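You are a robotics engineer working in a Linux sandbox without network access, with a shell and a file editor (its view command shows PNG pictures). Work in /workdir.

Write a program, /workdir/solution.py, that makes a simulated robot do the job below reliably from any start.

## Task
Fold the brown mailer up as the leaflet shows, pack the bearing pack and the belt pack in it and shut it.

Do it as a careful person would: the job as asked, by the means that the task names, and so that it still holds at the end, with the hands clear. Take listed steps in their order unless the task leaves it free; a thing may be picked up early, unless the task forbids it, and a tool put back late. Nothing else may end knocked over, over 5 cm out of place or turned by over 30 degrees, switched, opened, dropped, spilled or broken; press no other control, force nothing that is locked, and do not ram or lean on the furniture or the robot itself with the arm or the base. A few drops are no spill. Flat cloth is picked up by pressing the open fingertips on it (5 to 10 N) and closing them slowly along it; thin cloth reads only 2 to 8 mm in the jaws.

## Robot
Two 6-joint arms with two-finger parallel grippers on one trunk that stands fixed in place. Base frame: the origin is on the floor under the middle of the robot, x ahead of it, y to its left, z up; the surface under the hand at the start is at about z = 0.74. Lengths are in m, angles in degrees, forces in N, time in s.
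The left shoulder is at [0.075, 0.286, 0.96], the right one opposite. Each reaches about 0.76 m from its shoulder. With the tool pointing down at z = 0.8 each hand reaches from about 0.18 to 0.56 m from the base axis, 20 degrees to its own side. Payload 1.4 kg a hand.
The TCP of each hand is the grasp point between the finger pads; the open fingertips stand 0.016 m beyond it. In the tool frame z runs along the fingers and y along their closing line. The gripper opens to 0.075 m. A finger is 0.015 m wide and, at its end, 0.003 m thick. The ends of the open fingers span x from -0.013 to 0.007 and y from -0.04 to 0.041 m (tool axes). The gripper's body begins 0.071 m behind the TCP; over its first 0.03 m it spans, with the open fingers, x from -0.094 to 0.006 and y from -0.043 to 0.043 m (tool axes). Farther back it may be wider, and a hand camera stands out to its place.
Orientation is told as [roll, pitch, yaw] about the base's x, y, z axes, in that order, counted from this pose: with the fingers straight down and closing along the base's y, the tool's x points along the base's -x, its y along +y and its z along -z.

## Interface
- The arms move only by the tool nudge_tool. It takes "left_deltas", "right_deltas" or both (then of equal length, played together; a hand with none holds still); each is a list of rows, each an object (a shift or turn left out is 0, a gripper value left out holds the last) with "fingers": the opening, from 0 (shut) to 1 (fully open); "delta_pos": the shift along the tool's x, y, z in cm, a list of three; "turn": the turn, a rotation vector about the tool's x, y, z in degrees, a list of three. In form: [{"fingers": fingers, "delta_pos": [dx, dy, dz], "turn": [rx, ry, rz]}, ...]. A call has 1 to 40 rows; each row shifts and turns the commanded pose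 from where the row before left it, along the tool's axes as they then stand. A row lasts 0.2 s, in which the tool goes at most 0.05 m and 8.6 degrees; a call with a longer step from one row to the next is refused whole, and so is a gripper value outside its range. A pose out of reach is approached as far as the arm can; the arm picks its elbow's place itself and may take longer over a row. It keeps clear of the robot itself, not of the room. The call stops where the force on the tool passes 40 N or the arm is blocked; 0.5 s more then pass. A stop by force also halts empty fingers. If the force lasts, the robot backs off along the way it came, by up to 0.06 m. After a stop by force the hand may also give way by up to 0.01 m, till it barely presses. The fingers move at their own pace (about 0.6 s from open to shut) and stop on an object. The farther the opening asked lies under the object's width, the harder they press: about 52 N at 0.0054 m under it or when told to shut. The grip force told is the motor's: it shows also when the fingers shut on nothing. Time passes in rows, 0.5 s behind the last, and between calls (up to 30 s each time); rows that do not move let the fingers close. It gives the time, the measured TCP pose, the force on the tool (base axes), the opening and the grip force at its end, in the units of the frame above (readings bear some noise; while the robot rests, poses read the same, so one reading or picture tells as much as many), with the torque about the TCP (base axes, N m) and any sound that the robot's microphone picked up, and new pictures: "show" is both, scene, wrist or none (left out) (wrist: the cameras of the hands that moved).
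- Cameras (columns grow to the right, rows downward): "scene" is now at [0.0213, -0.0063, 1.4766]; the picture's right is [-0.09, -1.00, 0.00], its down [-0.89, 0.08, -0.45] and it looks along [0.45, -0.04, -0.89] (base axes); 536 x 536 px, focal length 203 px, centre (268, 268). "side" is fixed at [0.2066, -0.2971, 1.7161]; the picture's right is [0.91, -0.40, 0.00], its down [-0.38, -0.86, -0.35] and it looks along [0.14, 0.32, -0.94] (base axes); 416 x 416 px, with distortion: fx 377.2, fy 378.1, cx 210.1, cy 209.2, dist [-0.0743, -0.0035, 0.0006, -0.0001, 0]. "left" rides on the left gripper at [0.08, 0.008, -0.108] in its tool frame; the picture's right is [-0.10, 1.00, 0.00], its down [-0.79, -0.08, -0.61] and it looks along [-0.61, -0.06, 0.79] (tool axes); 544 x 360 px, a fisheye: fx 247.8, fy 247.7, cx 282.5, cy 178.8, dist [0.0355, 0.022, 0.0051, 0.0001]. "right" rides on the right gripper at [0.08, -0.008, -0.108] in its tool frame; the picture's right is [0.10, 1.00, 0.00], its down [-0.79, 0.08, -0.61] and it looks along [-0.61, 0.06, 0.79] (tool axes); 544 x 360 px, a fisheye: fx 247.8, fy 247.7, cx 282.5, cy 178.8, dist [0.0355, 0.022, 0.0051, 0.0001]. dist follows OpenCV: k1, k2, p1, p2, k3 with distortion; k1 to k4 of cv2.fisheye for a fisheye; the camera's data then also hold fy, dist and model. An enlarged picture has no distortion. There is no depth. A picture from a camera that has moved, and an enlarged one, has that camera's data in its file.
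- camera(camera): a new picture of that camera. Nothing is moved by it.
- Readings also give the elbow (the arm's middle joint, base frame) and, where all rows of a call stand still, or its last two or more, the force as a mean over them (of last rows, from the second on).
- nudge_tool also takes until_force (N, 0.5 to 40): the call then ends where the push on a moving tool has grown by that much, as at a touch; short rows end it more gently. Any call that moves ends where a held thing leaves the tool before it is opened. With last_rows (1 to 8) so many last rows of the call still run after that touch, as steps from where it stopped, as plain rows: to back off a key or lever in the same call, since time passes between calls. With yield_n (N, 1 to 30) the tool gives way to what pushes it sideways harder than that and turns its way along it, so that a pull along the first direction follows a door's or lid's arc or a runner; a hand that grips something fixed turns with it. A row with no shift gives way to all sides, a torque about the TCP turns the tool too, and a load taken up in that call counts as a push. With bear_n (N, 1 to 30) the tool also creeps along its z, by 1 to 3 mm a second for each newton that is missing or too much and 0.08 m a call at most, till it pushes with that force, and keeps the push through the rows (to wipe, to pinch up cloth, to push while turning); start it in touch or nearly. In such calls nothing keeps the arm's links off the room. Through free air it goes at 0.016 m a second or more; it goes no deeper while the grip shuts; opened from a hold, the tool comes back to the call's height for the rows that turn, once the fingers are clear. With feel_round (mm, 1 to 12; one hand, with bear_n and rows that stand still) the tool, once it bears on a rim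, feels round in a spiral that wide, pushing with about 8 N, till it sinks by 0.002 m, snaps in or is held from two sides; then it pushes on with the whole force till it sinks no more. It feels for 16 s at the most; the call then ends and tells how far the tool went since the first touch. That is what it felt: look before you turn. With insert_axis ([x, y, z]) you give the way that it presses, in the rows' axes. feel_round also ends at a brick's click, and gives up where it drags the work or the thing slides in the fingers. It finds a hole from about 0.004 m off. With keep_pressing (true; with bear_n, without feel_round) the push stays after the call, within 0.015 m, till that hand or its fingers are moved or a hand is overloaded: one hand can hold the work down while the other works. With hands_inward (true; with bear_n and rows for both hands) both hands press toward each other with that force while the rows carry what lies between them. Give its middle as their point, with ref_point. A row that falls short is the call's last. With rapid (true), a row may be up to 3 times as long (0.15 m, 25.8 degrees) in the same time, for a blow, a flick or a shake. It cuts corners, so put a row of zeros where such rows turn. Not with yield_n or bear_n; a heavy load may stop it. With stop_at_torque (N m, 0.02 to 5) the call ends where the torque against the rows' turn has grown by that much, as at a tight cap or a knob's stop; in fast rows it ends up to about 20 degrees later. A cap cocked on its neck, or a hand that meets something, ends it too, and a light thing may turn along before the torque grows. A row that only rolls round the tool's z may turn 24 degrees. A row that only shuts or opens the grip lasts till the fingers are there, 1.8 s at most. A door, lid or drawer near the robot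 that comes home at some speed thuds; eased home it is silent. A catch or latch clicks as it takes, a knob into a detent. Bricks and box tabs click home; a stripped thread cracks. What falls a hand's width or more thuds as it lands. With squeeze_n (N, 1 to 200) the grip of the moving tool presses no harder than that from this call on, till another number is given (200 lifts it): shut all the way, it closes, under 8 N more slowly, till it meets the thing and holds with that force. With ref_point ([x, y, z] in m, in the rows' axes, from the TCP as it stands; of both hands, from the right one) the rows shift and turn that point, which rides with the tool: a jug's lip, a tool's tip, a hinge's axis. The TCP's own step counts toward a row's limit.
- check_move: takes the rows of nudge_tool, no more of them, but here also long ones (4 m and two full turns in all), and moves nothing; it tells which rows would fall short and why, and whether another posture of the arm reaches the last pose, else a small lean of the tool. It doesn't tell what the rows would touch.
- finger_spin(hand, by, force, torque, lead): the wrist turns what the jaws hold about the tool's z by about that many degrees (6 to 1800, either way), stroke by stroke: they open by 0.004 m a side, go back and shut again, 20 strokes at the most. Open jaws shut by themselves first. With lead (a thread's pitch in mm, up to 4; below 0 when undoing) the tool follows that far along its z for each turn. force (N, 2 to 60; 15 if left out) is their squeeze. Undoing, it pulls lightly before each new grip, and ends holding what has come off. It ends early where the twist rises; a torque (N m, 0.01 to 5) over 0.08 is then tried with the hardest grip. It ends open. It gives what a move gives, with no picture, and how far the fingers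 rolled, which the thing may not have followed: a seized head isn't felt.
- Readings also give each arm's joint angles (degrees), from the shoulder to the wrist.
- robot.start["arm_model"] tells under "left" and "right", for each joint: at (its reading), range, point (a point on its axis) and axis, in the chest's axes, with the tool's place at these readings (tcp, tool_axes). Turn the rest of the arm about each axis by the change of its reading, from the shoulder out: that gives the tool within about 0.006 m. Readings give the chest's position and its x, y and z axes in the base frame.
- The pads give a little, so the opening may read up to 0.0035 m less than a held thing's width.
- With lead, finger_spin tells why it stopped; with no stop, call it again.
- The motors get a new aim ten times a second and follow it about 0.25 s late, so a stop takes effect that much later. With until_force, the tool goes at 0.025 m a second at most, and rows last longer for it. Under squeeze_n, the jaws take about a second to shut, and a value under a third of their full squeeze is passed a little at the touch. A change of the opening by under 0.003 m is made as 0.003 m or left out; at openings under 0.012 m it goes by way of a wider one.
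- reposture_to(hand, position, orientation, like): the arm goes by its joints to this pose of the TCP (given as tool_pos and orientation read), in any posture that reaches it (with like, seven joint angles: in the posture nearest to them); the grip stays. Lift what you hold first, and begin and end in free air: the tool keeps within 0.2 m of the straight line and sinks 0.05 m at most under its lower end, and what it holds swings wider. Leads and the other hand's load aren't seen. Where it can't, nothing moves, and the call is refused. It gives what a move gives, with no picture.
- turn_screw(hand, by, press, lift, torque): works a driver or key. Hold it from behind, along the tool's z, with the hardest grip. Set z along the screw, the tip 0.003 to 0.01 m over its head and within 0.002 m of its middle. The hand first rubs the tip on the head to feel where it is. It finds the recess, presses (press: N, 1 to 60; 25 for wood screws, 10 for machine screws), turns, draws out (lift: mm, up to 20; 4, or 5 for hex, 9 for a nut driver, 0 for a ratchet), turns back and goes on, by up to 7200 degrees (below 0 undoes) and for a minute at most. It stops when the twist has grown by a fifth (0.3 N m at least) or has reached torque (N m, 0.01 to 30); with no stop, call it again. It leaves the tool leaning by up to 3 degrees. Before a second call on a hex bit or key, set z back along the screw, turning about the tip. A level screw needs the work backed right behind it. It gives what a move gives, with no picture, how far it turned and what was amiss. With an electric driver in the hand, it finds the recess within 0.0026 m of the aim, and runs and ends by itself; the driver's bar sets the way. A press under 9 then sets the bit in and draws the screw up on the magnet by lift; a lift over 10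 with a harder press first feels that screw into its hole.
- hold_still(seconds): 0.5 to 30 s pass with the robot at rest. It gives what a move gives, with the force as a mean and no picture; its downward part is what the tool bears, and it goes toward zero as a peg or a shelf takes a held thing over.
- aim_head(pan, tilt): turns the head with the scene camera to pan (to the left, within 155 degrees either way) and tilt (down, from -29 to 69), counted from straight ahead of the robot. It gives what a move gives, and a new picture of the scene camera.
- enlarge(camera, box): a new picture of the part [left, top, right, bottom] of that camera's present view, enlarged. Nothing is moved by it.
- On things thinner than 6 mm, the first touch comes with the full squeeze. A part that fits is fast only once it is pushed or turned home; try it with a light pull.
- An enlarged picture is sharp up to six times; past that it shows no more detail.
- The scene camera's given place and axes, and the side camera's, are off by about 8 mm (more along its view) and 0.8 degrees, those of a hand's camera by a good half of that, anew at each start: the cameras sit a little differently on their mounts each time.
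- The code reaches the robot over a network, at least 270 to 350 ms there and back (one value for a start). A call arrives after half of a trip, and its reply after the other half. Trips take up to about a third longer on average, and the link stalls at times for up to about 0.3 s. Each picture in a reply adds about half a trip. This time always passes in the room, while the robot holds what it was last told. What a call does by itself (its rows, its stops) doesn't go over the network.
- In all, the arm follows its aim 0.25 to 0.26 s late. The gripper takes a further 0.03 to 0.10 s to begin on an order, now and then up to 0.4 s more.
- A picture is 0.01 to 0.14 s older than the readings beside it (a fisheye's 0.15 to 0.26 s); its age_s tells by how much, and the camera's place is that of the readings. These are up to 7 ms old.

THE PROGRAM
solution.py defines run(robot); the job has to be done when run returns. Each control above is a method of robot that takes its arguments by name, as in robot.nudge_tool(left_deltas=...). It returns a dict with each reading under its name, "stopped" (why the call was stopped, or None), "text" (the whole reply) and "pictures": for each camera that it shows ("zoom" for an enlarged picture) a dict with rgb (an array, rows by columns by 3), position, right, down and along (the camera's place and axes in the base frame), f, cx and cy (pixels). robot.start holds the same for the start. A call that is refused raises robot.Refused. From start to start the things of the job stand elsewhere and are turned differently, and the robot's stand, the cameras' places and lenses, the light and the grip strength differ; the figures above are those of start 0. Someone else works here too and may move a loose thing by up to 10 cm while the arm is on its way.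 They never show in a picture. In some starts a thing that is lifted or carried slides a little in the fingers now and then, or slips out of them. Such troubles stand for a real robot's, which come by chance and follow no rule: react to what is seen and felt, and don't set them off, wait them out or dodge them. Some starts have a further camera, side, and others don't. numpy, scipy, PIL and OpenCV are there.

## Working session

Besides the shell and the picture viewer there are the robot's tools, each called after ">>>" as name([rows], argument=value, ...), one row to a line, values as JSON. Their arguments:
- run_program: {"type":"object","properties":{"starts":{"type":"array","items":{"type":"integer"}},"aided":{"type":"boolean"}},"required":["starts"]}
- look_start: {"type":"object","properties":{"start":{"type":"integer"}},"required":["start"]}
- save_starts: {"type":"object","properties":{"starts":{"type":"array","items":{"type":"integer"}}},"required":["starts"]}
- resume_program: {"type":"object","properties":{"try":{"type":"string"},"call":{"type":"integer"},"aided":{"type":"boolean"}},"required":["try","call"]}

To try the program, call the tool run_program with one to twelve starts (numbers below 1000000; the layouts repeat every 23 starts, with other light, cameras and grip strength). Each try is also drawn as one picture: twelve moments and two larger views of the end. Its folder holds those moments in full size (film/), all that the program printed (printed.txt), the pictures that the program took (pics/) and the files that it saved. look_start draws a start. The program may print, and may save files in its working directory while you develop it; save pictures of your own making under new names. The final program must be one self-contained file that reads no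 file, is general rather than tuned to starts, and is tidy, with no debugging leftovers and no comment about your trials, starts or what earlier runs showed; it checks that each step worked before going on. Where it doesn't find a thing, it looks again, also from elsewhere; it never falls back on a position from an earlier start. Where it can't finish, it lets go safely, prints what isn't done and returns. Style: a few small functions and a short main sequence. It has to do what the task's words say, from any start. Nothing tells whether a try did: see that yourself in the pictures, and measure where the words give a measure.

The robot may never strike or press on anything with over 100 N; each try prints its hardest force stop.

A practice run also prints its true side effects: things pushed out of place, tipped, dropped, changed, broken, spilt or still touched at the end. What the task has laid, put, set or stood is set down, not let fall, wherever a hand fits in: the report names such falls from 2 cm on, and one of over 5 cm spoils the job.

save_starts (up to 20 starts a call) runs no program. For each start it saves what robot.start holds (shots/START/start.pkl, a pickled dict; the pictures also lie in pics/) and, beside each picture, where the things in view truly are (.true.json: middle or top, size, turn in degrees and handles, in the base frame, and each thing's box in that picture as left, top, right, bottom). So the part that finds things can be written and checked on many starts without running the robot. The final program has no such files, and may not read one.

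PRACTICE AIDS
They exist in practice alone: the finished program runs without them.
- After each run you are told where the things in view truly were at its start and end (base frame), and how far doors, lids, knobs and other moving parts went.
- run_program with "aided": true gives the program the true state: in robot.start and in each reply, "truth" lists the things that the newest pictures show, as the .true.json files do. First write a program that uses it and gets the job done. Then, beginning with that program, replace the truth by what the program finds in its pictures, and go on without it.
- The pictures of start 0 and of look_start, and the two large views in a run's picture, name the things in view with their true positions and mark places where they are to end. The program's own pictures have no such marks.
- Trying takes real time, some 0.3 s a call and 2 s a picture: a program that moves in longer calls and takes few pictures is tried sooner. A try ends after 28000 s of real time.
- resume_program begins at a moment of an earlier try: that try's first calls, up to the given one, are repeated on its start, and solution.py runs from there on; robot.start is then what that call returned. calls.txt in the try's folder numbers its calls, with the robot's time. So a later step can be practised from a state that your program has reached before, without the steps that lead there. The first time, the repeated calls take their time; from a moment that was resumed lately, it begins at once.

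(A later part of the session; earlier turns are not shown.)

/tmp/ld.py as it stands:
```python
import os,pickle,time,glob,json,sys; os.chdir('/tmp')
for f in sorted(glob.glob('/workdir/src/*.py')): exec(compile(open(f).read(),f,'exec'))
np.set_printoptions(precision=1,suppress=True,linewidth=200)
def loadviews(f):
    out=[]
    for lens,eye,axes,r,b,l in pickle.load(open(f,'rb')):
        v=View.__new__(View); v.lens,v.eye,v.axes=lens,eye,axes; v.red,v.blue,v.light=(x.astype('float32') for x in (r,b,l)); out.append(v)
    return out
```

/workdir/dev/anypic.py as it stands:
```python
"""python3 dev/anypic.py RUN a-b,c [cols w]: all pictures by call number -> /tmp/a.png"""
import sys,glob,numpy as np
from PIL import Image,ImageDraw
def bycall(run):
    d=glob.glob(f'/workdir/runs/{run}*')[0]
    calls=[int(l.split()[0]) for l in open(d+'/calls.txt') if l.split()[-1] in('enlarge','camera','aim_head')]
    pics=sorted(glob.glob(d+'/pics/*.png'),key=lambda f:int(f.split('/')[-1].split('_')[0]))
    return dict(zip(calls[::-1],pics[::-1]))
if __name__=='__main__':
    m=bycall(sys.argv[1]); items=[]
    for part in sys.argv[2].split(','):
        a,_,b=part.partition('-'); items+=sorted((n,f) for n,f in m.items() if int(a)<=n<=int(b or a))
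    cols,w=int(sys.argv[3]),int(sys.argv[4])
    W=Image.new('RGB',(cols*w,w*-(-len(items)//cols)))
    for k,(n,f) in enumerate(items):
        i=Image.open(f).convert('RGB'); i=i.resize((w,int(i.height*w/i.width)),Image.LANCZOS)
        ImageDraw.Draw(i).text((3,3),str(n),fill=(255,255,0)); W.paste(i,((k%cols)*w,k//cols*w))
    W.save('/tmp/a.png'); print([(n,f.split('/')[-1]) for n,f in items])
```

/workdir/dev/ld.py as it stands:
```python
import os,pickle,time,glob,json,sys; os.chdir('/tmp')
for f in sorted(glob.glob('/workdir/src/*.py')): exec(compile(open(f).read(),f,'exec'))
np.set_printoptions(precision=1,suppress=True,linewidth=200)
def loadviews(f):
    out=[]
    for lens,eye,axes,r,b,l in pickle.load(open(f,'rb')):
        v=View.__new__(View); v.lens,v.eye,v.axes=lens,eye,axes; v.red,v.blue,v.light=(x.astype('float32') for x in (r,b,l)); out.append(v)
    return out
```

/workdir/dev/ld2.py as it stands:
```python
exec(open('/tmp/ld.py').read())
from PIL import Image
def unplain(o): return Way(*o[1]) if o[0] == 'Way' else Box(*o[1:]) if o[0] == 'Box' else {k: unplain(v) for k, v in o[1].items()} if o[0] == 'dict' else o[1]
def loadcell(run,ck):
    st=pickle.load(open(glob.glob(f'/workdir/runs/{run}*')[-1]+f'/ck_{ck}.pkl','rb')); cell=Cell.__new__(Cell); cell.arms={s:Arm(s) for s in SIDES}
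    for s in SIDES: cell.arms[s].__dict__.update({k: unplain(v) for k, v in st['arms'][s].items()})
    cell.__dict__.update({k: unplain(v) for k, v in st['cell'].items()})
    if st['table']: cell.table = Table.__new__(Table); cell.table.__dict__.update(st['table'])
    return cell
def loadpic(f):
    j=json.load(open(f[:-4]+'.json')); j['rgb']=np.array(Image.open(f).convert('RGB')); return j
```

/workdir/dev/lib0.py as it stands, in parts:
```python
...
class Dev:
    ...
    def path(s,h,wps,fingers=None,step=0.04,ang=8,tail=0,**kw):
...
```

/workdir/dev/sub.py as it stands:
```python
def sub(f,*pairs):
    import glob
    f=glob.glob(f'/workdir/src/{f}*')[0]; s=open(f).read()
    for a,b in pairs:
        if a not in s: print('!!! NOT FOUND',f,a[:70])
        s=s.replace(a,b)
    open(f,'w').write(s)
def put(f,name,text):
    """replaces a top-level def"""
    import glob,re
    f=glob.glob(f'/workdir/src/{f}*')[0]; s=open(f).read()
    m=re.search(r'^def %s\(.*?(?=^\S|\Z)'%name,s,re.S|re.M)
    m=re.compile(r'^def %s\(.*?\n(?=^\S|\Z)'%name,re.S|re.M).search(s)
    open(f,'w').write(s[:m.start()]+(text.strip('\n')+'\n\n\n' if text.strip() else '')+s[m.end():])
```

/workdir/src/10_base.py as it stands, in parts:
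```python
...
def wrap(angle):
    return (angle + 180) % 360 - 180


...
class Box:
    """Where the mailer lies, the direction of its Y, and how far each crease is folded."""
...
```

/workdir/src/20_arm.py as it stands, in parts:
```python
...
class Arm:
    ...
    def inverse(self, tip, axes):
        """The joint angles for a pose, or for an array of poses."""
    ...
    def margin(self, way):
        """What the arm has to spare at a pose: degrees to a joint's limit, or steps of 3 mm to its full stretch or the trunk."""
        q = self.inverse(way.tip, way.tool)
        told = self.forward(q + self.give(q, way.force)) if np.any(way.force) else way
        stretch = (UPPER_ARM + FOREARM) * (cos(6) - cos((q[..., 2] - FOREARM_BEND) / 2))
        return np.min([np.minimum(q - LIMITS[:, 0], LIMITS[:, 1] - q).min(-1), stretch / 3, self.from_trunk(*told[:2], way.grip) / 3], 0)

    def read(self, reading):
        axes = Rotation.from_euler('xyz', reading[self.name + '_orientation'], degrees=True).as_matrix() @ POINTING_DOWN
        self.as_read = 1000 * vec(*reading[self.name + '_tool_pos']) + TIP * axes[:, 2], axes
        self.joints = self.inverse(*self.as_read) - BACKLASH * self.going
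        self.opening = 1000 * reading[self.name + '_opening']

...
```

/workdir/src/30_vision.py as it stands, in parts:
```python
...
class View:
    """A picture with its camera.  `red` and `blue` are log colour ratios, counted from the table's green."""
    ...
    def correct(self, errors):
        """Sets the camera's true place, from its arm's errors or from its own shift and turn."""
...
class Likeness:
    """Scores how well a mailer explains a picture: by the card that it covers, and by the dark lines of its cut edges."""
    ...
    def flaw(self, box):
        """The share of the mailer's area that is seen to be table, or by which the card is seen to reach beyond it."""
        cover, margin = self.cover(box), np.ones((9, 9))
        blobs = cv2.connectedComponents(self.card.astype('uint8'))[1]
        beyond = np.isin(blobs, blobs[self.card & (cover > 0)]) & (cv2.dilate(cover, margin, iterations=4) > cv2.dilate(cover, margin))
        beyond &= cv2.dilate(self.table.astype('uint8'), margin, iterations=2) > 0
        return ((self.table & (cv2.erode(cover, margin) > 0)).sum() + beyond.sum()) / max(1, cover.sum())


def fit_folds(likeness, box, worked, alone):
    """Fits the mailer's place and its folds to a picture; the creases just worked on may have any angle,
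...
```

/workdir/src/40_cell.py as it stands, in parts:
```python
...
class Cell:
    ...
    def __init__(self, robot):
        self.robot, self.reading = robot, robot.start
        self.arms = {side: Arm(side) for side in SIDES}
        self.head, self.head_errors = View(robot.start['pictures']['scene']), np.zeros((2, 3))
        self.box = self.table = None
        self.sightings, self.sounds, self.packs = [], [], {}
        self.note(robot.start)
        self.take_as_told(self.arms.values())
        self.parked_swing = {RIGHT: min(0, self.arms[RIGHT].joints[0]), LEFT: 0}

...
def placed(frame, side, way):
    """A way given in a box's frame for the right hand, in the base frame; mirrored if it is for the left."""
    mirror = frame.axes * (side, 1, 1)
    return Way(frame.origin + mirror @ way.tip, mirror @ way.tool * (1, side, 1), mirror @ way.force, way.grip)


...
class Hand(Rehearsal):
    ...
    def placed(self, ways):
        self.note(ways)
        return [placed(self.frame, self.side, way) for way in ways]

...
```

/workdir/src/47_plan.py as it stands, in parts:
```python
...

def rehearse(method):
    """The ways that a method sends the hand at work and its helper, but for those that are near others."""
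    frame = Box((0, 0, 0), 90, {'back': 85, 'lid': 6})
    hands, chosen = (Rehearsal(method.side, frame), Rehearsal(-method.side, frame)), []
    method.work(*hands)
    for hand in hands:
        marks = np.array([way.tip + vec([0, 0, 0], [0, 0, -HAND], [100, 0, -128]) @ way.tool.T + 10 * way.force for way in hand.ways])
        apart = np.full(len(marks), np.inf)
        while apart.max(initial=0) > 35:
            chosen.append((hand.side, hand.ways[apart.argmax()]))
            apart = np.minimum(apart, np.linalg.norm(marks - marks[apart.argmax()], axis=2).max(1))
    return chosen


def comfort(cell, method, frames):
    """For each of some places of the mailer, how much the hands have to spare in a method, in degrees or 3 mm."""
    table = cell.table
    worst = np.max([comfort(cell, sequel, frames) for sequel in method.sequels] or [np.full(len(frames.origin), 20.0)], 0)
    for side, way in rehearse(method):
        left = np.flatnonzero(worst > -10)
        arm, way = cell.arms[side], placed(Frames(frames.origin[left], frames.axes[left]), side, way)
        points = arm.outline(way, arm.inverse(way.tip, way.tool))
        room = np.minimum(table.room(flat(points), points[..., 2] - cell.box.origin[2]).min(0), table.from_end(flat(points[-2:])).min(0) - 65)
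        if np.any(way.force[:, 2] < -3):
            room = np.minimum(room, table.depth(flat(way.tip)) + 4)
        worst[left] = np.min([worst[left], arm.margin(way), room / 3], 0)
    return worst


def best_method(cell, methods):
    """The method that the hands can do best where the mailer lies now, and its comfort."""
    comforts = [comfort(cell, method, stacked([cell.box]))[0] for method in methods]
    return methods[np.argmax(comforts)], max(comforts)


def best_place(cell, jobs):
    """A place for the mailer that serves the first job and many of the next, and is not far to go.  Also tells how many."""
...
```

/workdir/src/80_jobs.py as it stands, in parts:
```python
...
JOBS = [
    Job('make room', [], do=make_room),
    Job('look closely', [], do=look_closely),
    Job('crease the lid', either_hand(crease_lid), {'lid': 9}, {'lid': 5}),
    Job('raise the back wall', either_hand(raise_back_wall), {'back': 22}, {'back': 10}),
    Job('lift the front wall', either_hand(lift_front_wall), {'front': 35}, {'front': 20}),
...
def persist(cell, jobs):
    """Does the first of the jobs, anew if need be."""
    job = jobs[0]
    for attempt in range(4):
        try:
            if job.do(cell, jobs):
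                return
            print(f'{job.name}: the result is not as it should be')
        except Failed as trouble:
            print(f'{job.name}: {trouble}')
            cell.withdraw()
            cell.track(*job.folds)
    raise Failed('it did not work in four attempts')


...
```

View /tmp/a136.png

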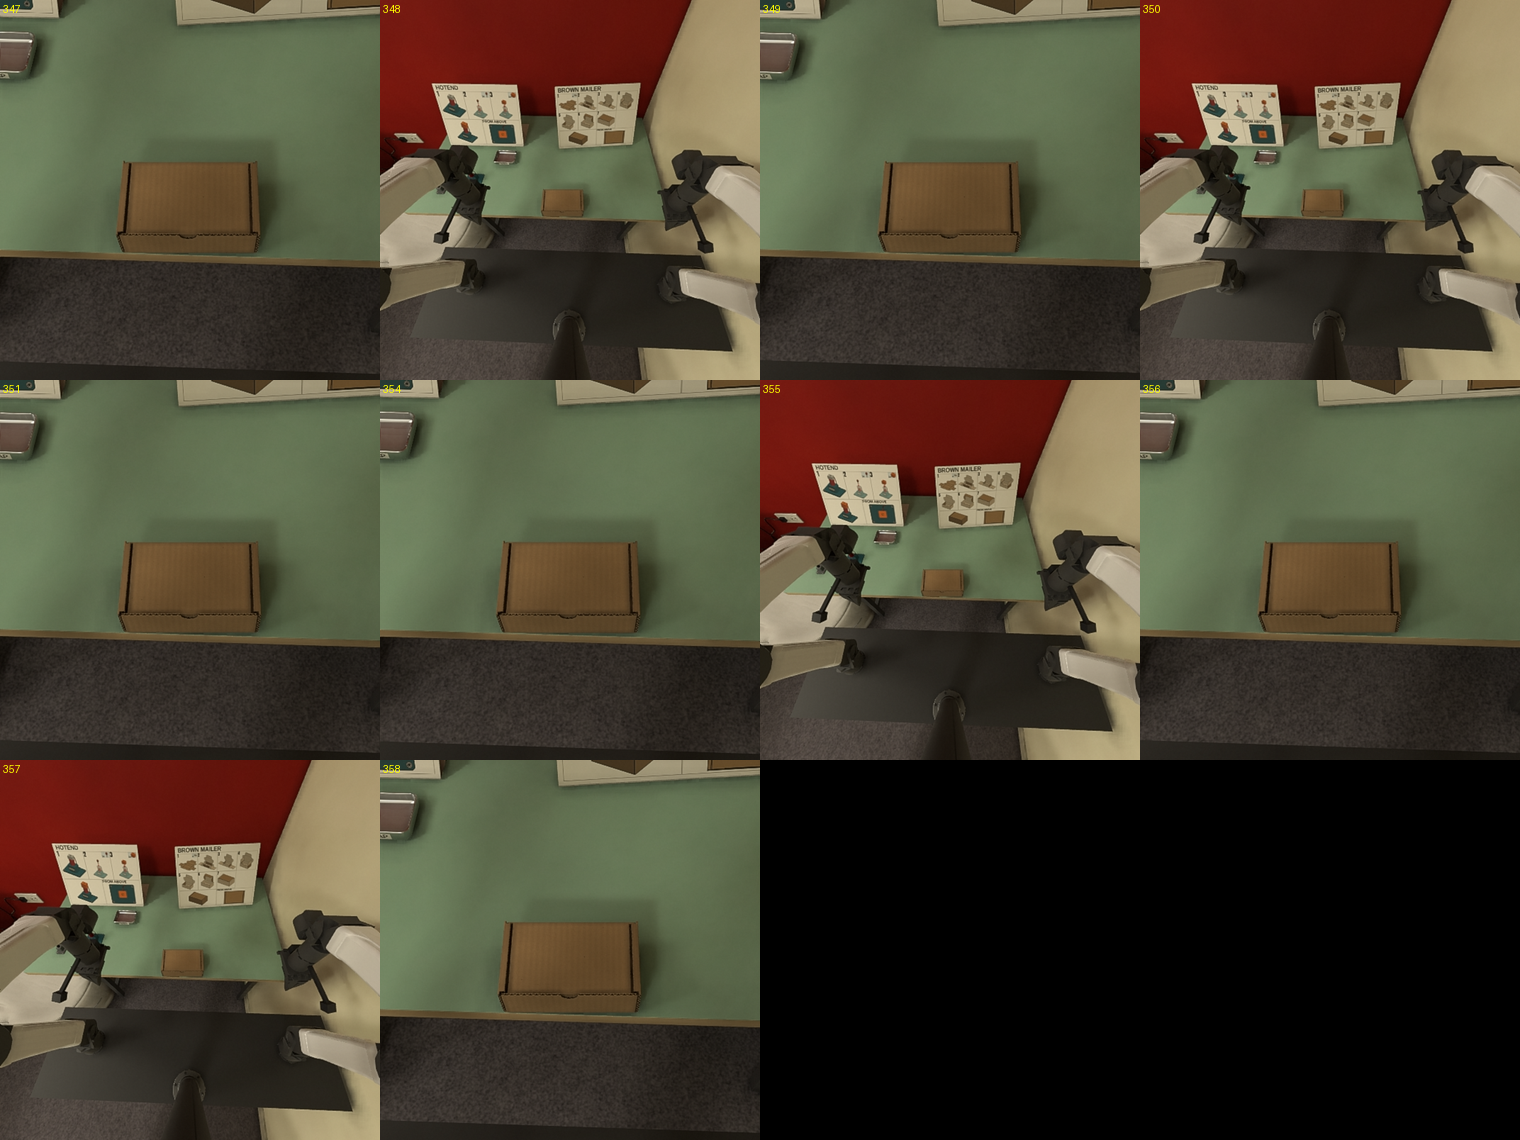

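View /tmp/a.png

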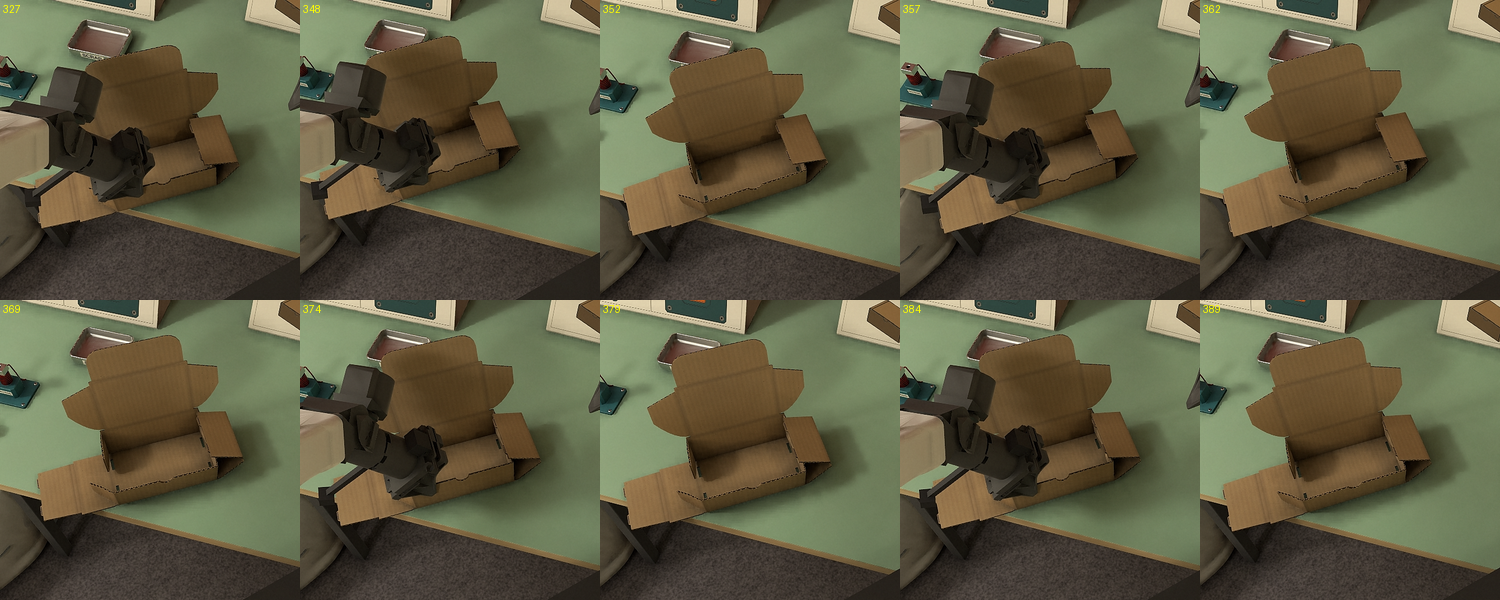

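```bash
cd /workdir; cat > /tmp/e3.py <<'EOF'
exec(open('/workdir/dev/sub.py').read())
sub('30', ("""        blobs = cv2.connectedComponents(self.card.astype('uint8'))[1]
        beyond = np.isin(blobs, blobs[self.card & (cover > 0)]) &""", """        broad = cv2.morphologyEx(self.card.astype('uint8'), cv2.MORPH_OPEN, np.ones((13, 13)))      # without the table's brown edge
        blobs = cv2.connectedComponents(broad)[1]
        beyond = np.isin(blobs, blobs[broad * cover > 0]) &"""))
sub('47', ("def rehearse(method):", "def rehearse(method, folds):"), ("Box((0, 0, 0), 90, {'back': 85, 'lid': 6})", "Box((0, 0, 0), 90, folds)"),
 ('''in a method, in degrees or 3 mm."""
    table = cell.table
''', '''in a method, in degrees or 3 mm.
    A method that is to be done anew must also suit the folds as they now stand."""
    table, ways = cell.table, rehearse(method, {'back': 85, 'lid': 6})
    if method in cell.to_redo:
        ways += rehearse(method, cell.box.folds)
'''), ("    for side, way in rehearse(method):", "    for side, way in ways:"))
sub('40', ("self.sightings, self.sounds, self.packs = [], [], {}", "self.sightings, self.sounds, self.to_redo, self.packs = [], [], [], {}"))
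sub('80', ("""    for attempt in range(4):
        try:
""", """    for attempt in range(5):
        cell.to_redo = job.methods if attempt else []
        try:
"""), ("four attempts", "five attempts"))
EOF
cat > /tmp/t2.py <<'EOF'
exec(open('/workdir/dev/ld2.py').read())
sys.path.insert(0,'/workdir/dev')
from anypic import bycall
cell=loadcell('097_start101','j17'); m=bycall('103_start136')
v=View(loadpic(m[347])).correct(np.zeros((2,3))); L=Likeness(v)
b=fit_folds(L,Box((389,44,742),2,{**cell.box.folds,'lid':90}),('lid',),False)[1]; print(v.red.shape,b.origin,b.folds['lid'],'flaw',L.flaw(b))
cell=loadcell('097_start91','j9'); cell.to_redo=[]
print(cell.box.origin,cell.box.heading,cell.box.folds)
cell.box=Box((466,-156,742),-10,{**cell.box.folds,'back':78,'lid':-1,('outer',1):41,('rim',1):52,('inner',1):65})
job=JOBS[10]; print(job.name,job.methods[0].side,best_method(cell,job.methods)[1])
cell.to_redo=job.methods; print('redo',best_method(cell,job.methods)[1])
if len(sys.argv)>1:
    for side,w in rehearse(job.methods[0],cell.box.folds):
        p=placed(cell.box,side,w); mm=cell.arms[side].margin(p)
        if mm<4: print(side,w.tip,round(mm,1),cell.arms[side].inverse(p.tip,p.tool))
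    g,c=best_place(cell,JOBS[10:]); cell.box=g; print(g.origin,wrap(g.heading),c,best_method(cell,job.methods)[1])
    for ck,i in (('j2',3),('j3',4),('j4',5),('j5',6),('j6',7),('j8',9),('j14',15),('j15',16),('j16',17)):
        c2=loadcell('097_start91',ck); c2.to_redo=[]; a=best_method(c2,JOBS[i].methods)[1]; c2.to_redo=JOBS[i].methods; print(JOBS[i].name,round(a,1),round(best_method(c2,JOBS[i].methods)[1],1))
EOF
python3 /tmp/t2.py 2>&1 | head -1; python3 /tmp/e3.py; grep -n "rehearse(\|comfort(" src/*.py; python3 /tmp/t2.py 1
```

```text
(536, 536) [384.9  39.6 742. ] 47.64125147981791 flaw 0.03338992642897567
src/47_plan.py:21:def rehearse(method, folds):
src/47_plan.py:35:def comfort(cell, method, frames):
src/47_plan.py:38:    table, ways = cell.table, rehearse(method, {'back': 85, 'lid': 6})
src/47_plan.py:40:        ways += rehearse(method, cell.box.folds)
src/47_plan.py:41:    worst = np.max([comfort(cell, sequel, frames) for sequel in method.sequels] or [np.full(len(frames.origin), 20.0)], 0)
src/47_plan.py:55:    comforts = [comfort(cell, method, stacked([cell.box]))[0] for method in methods]
src/47_plan.py:70:        worst[left] = np.minimum(worst[left], np.max([comfort(cell, method, some) for method in job.methods], 0))
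src/70_packs.py:16:def grasp_comfort(cell, side, lean, frames):
src/70_packs.py:20:    return np.minimum(comfort(cell, Method(reach_down(lean), side), frames), np.maximum((apart - 150) / 3, ENOUGH - 1))
src/70_packs.py:26:    comforts = grasp_comfort(cell, side, lean, stacked(frames))
src/70_packs.py:117:        for_packing = grasp_comfort(cell, side, PACKING_LEAN, frames)
src/70_packs.py:119:            here, there = grasp_frame(cell, name, side, lean)[1], np.minimum(for_packing, grasp_comfort(cell, side, lean, frames))
src/70_packs.py:180:            handy = np.where(free & (comfort(cell, Method(work, arm.side), frames) > 1), costs + 25 * (sail != 90), np.inf)
(536, 536) [384.9  39.6 742. ] 47.64125147981791 flaw 0.0
[ 437.3 -167.9  742.6] 346.98428576972157 {'floor': 0, 'lid': np.float64(-0.39008859231223914), 'back': np.float64(71.0793155696663), 'front': np.float64(81.22137227558208), ('front ear', 1): np.float64(88.1624765473842), ('front ear', -1): np.float64(90.5), ('back ear', 1): np.float64(83.21262038989529), ('back ear', -1): np.float64(86.30231204094375), ('outer', 1): np.float64(33.44356735424756)}
roll a side wall in 1 3.0606842320721626
redo 3.0606842320721626
1 [170.   55.2 114.7] 3.1 [ -18.    53.2   59.3   84.9   43.8 -101.4]
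[ 463.4 -149.2  742. ] -15.75 2 11.366884533141558
raise the back wall -0.9 -0.9
lift the front wall 20.0 20.0
fold the front wall up -1.6 -1.6
fold the back wall up 3.4 3.4
fold two ears in 10.2 10.2
lift a side flap -6.2 -6.2
fold the tuck flap -30.2 -30.2
fold the wings -0.9 -0.9
shut the lid 8.4 7.2
```

```bash
cd /workdir; grep -n "ENOUGH.*=" src/*.py | head -2; cat > /tmp/e4.py <<'EOF'
exec(open('/workdir/dev/sub.py').read())
sub('47', ("def rehearse(method, folds):", "def rehearse(method, folds, spacing):"), ("apart.max(initial=0) > 35", "apart.max(initial=0) > spacing"),
 ("rehearse(method, {'back': 85, 'lid': 6})", "rehearse(method, {'back': 85, 'lid': 6}, 35)"), ("rehearse(method, cell.box.folds)", "rehearse(method, cell.box.folds, 8)"))
EOF
python3 /tmp/e4.py; sed -i 's/rehearse(job.methods\[0\],cell.box.folds)/rehearse(job.methods[0],cell.box.folds,8)/; s/^print(cell.box.origin,cell.box.heading,cell.box.folds)//' /tmp/t2.py; sed -i 's/g,c=best_place(cell,JOBS\[10:\]);/t0=time.time(); g,c=best_place(cell,JOBS[10:]); print(time.time()-t0);/' /tmp/t2.py; python3 /tmp/t2.py 1
```

```text
src/47_plan.py:5:BARELY, ENOUGH, AMPLE = 1.5, 4, 8
src/47_plan.py:71:        left = left[worst[left] > (np.clip(worst.max(initial=0) - 1, BARELY, ENOUGH) if count == 1 else AMPLE - 1)]
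(536, 536) [384.9  39.6 742. ] 47.64125147981791 flaw 0.0
roll a side wall in 1 3.0606842320721626
redo -0.8243504149968715
1 [170.   55.2 114.7] 3.1 [ -18.    53.2   59.3   84.9   43.8 -101.4]
1 [160.   77.2 113.7] -0.8 [-16.4  59.5  47.5  88.8  43.4 -99.3]
1 [160.   60.4 114.9] 3.7 [-16.7  53.8  57.9  84.3  43.5 -99.6]
0.6090340614318848
[ 463.4 -149.2  742. ] -15.75 2 11.366884533141558
raise the back wall -0.9 -0.9
lift the front wall 20.0 20.0
fold the front wall up -1.6 -2.7
fold the back wall up 3.4 3.4
fold two ears in 10.2 10.2
lift a side flap -6.2 -6.2
fold the tuck flap -30.2 -30.2
fold the wings -0.9 -0.9
shut the lid 8.4 5.8
```

```bash
cd /workdir; python3 - <<'EOF'
import glob
fs=sorted(glob.glob('src/*.py'))
for f in fs:
    t=open(f).read().rstrip('\n'); open(f,'w').write(t+('\n' if f==fs[-1] else '\n\n\n'))
EOF
cat src/*.py > solution.py; cat > /tmp/t3.py <<'EOF'
exec(open('/workdir/dev/ld2.py').read())
for i,job in enumerate(JOBS):
    for ck in (f'j{max(i-1,0)}',f'j{i}'):
        c=loadcell('097_start101',ck); c.to_redo=job.methods
        if job.methods: print(i,round(best_method(c,job.methods)[1]),end='; ')
EOF
python3 /tmp/t3.py; cp -r src src_104; diff src_103 src | grep -c '^>' ; python3 -c "
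import ast;ast.parse(open('/workdir/solution.py').read())"
```

```text
2 6; 2 6; 3 10; 3 10; 4 13; 4 15; 5 12; 5 12; 6 -8; 6 9; 7 15; 7 14; 8 8; 8 8; 9 14; 9 15; 10 9; 10 5; 11 15; 11 16; 12 7; 12 3; 13 18; 13 18; 14 18; 14 18; 15 2; 15 10; 16 11; 16 14; 17 20; 17 20; 16
```

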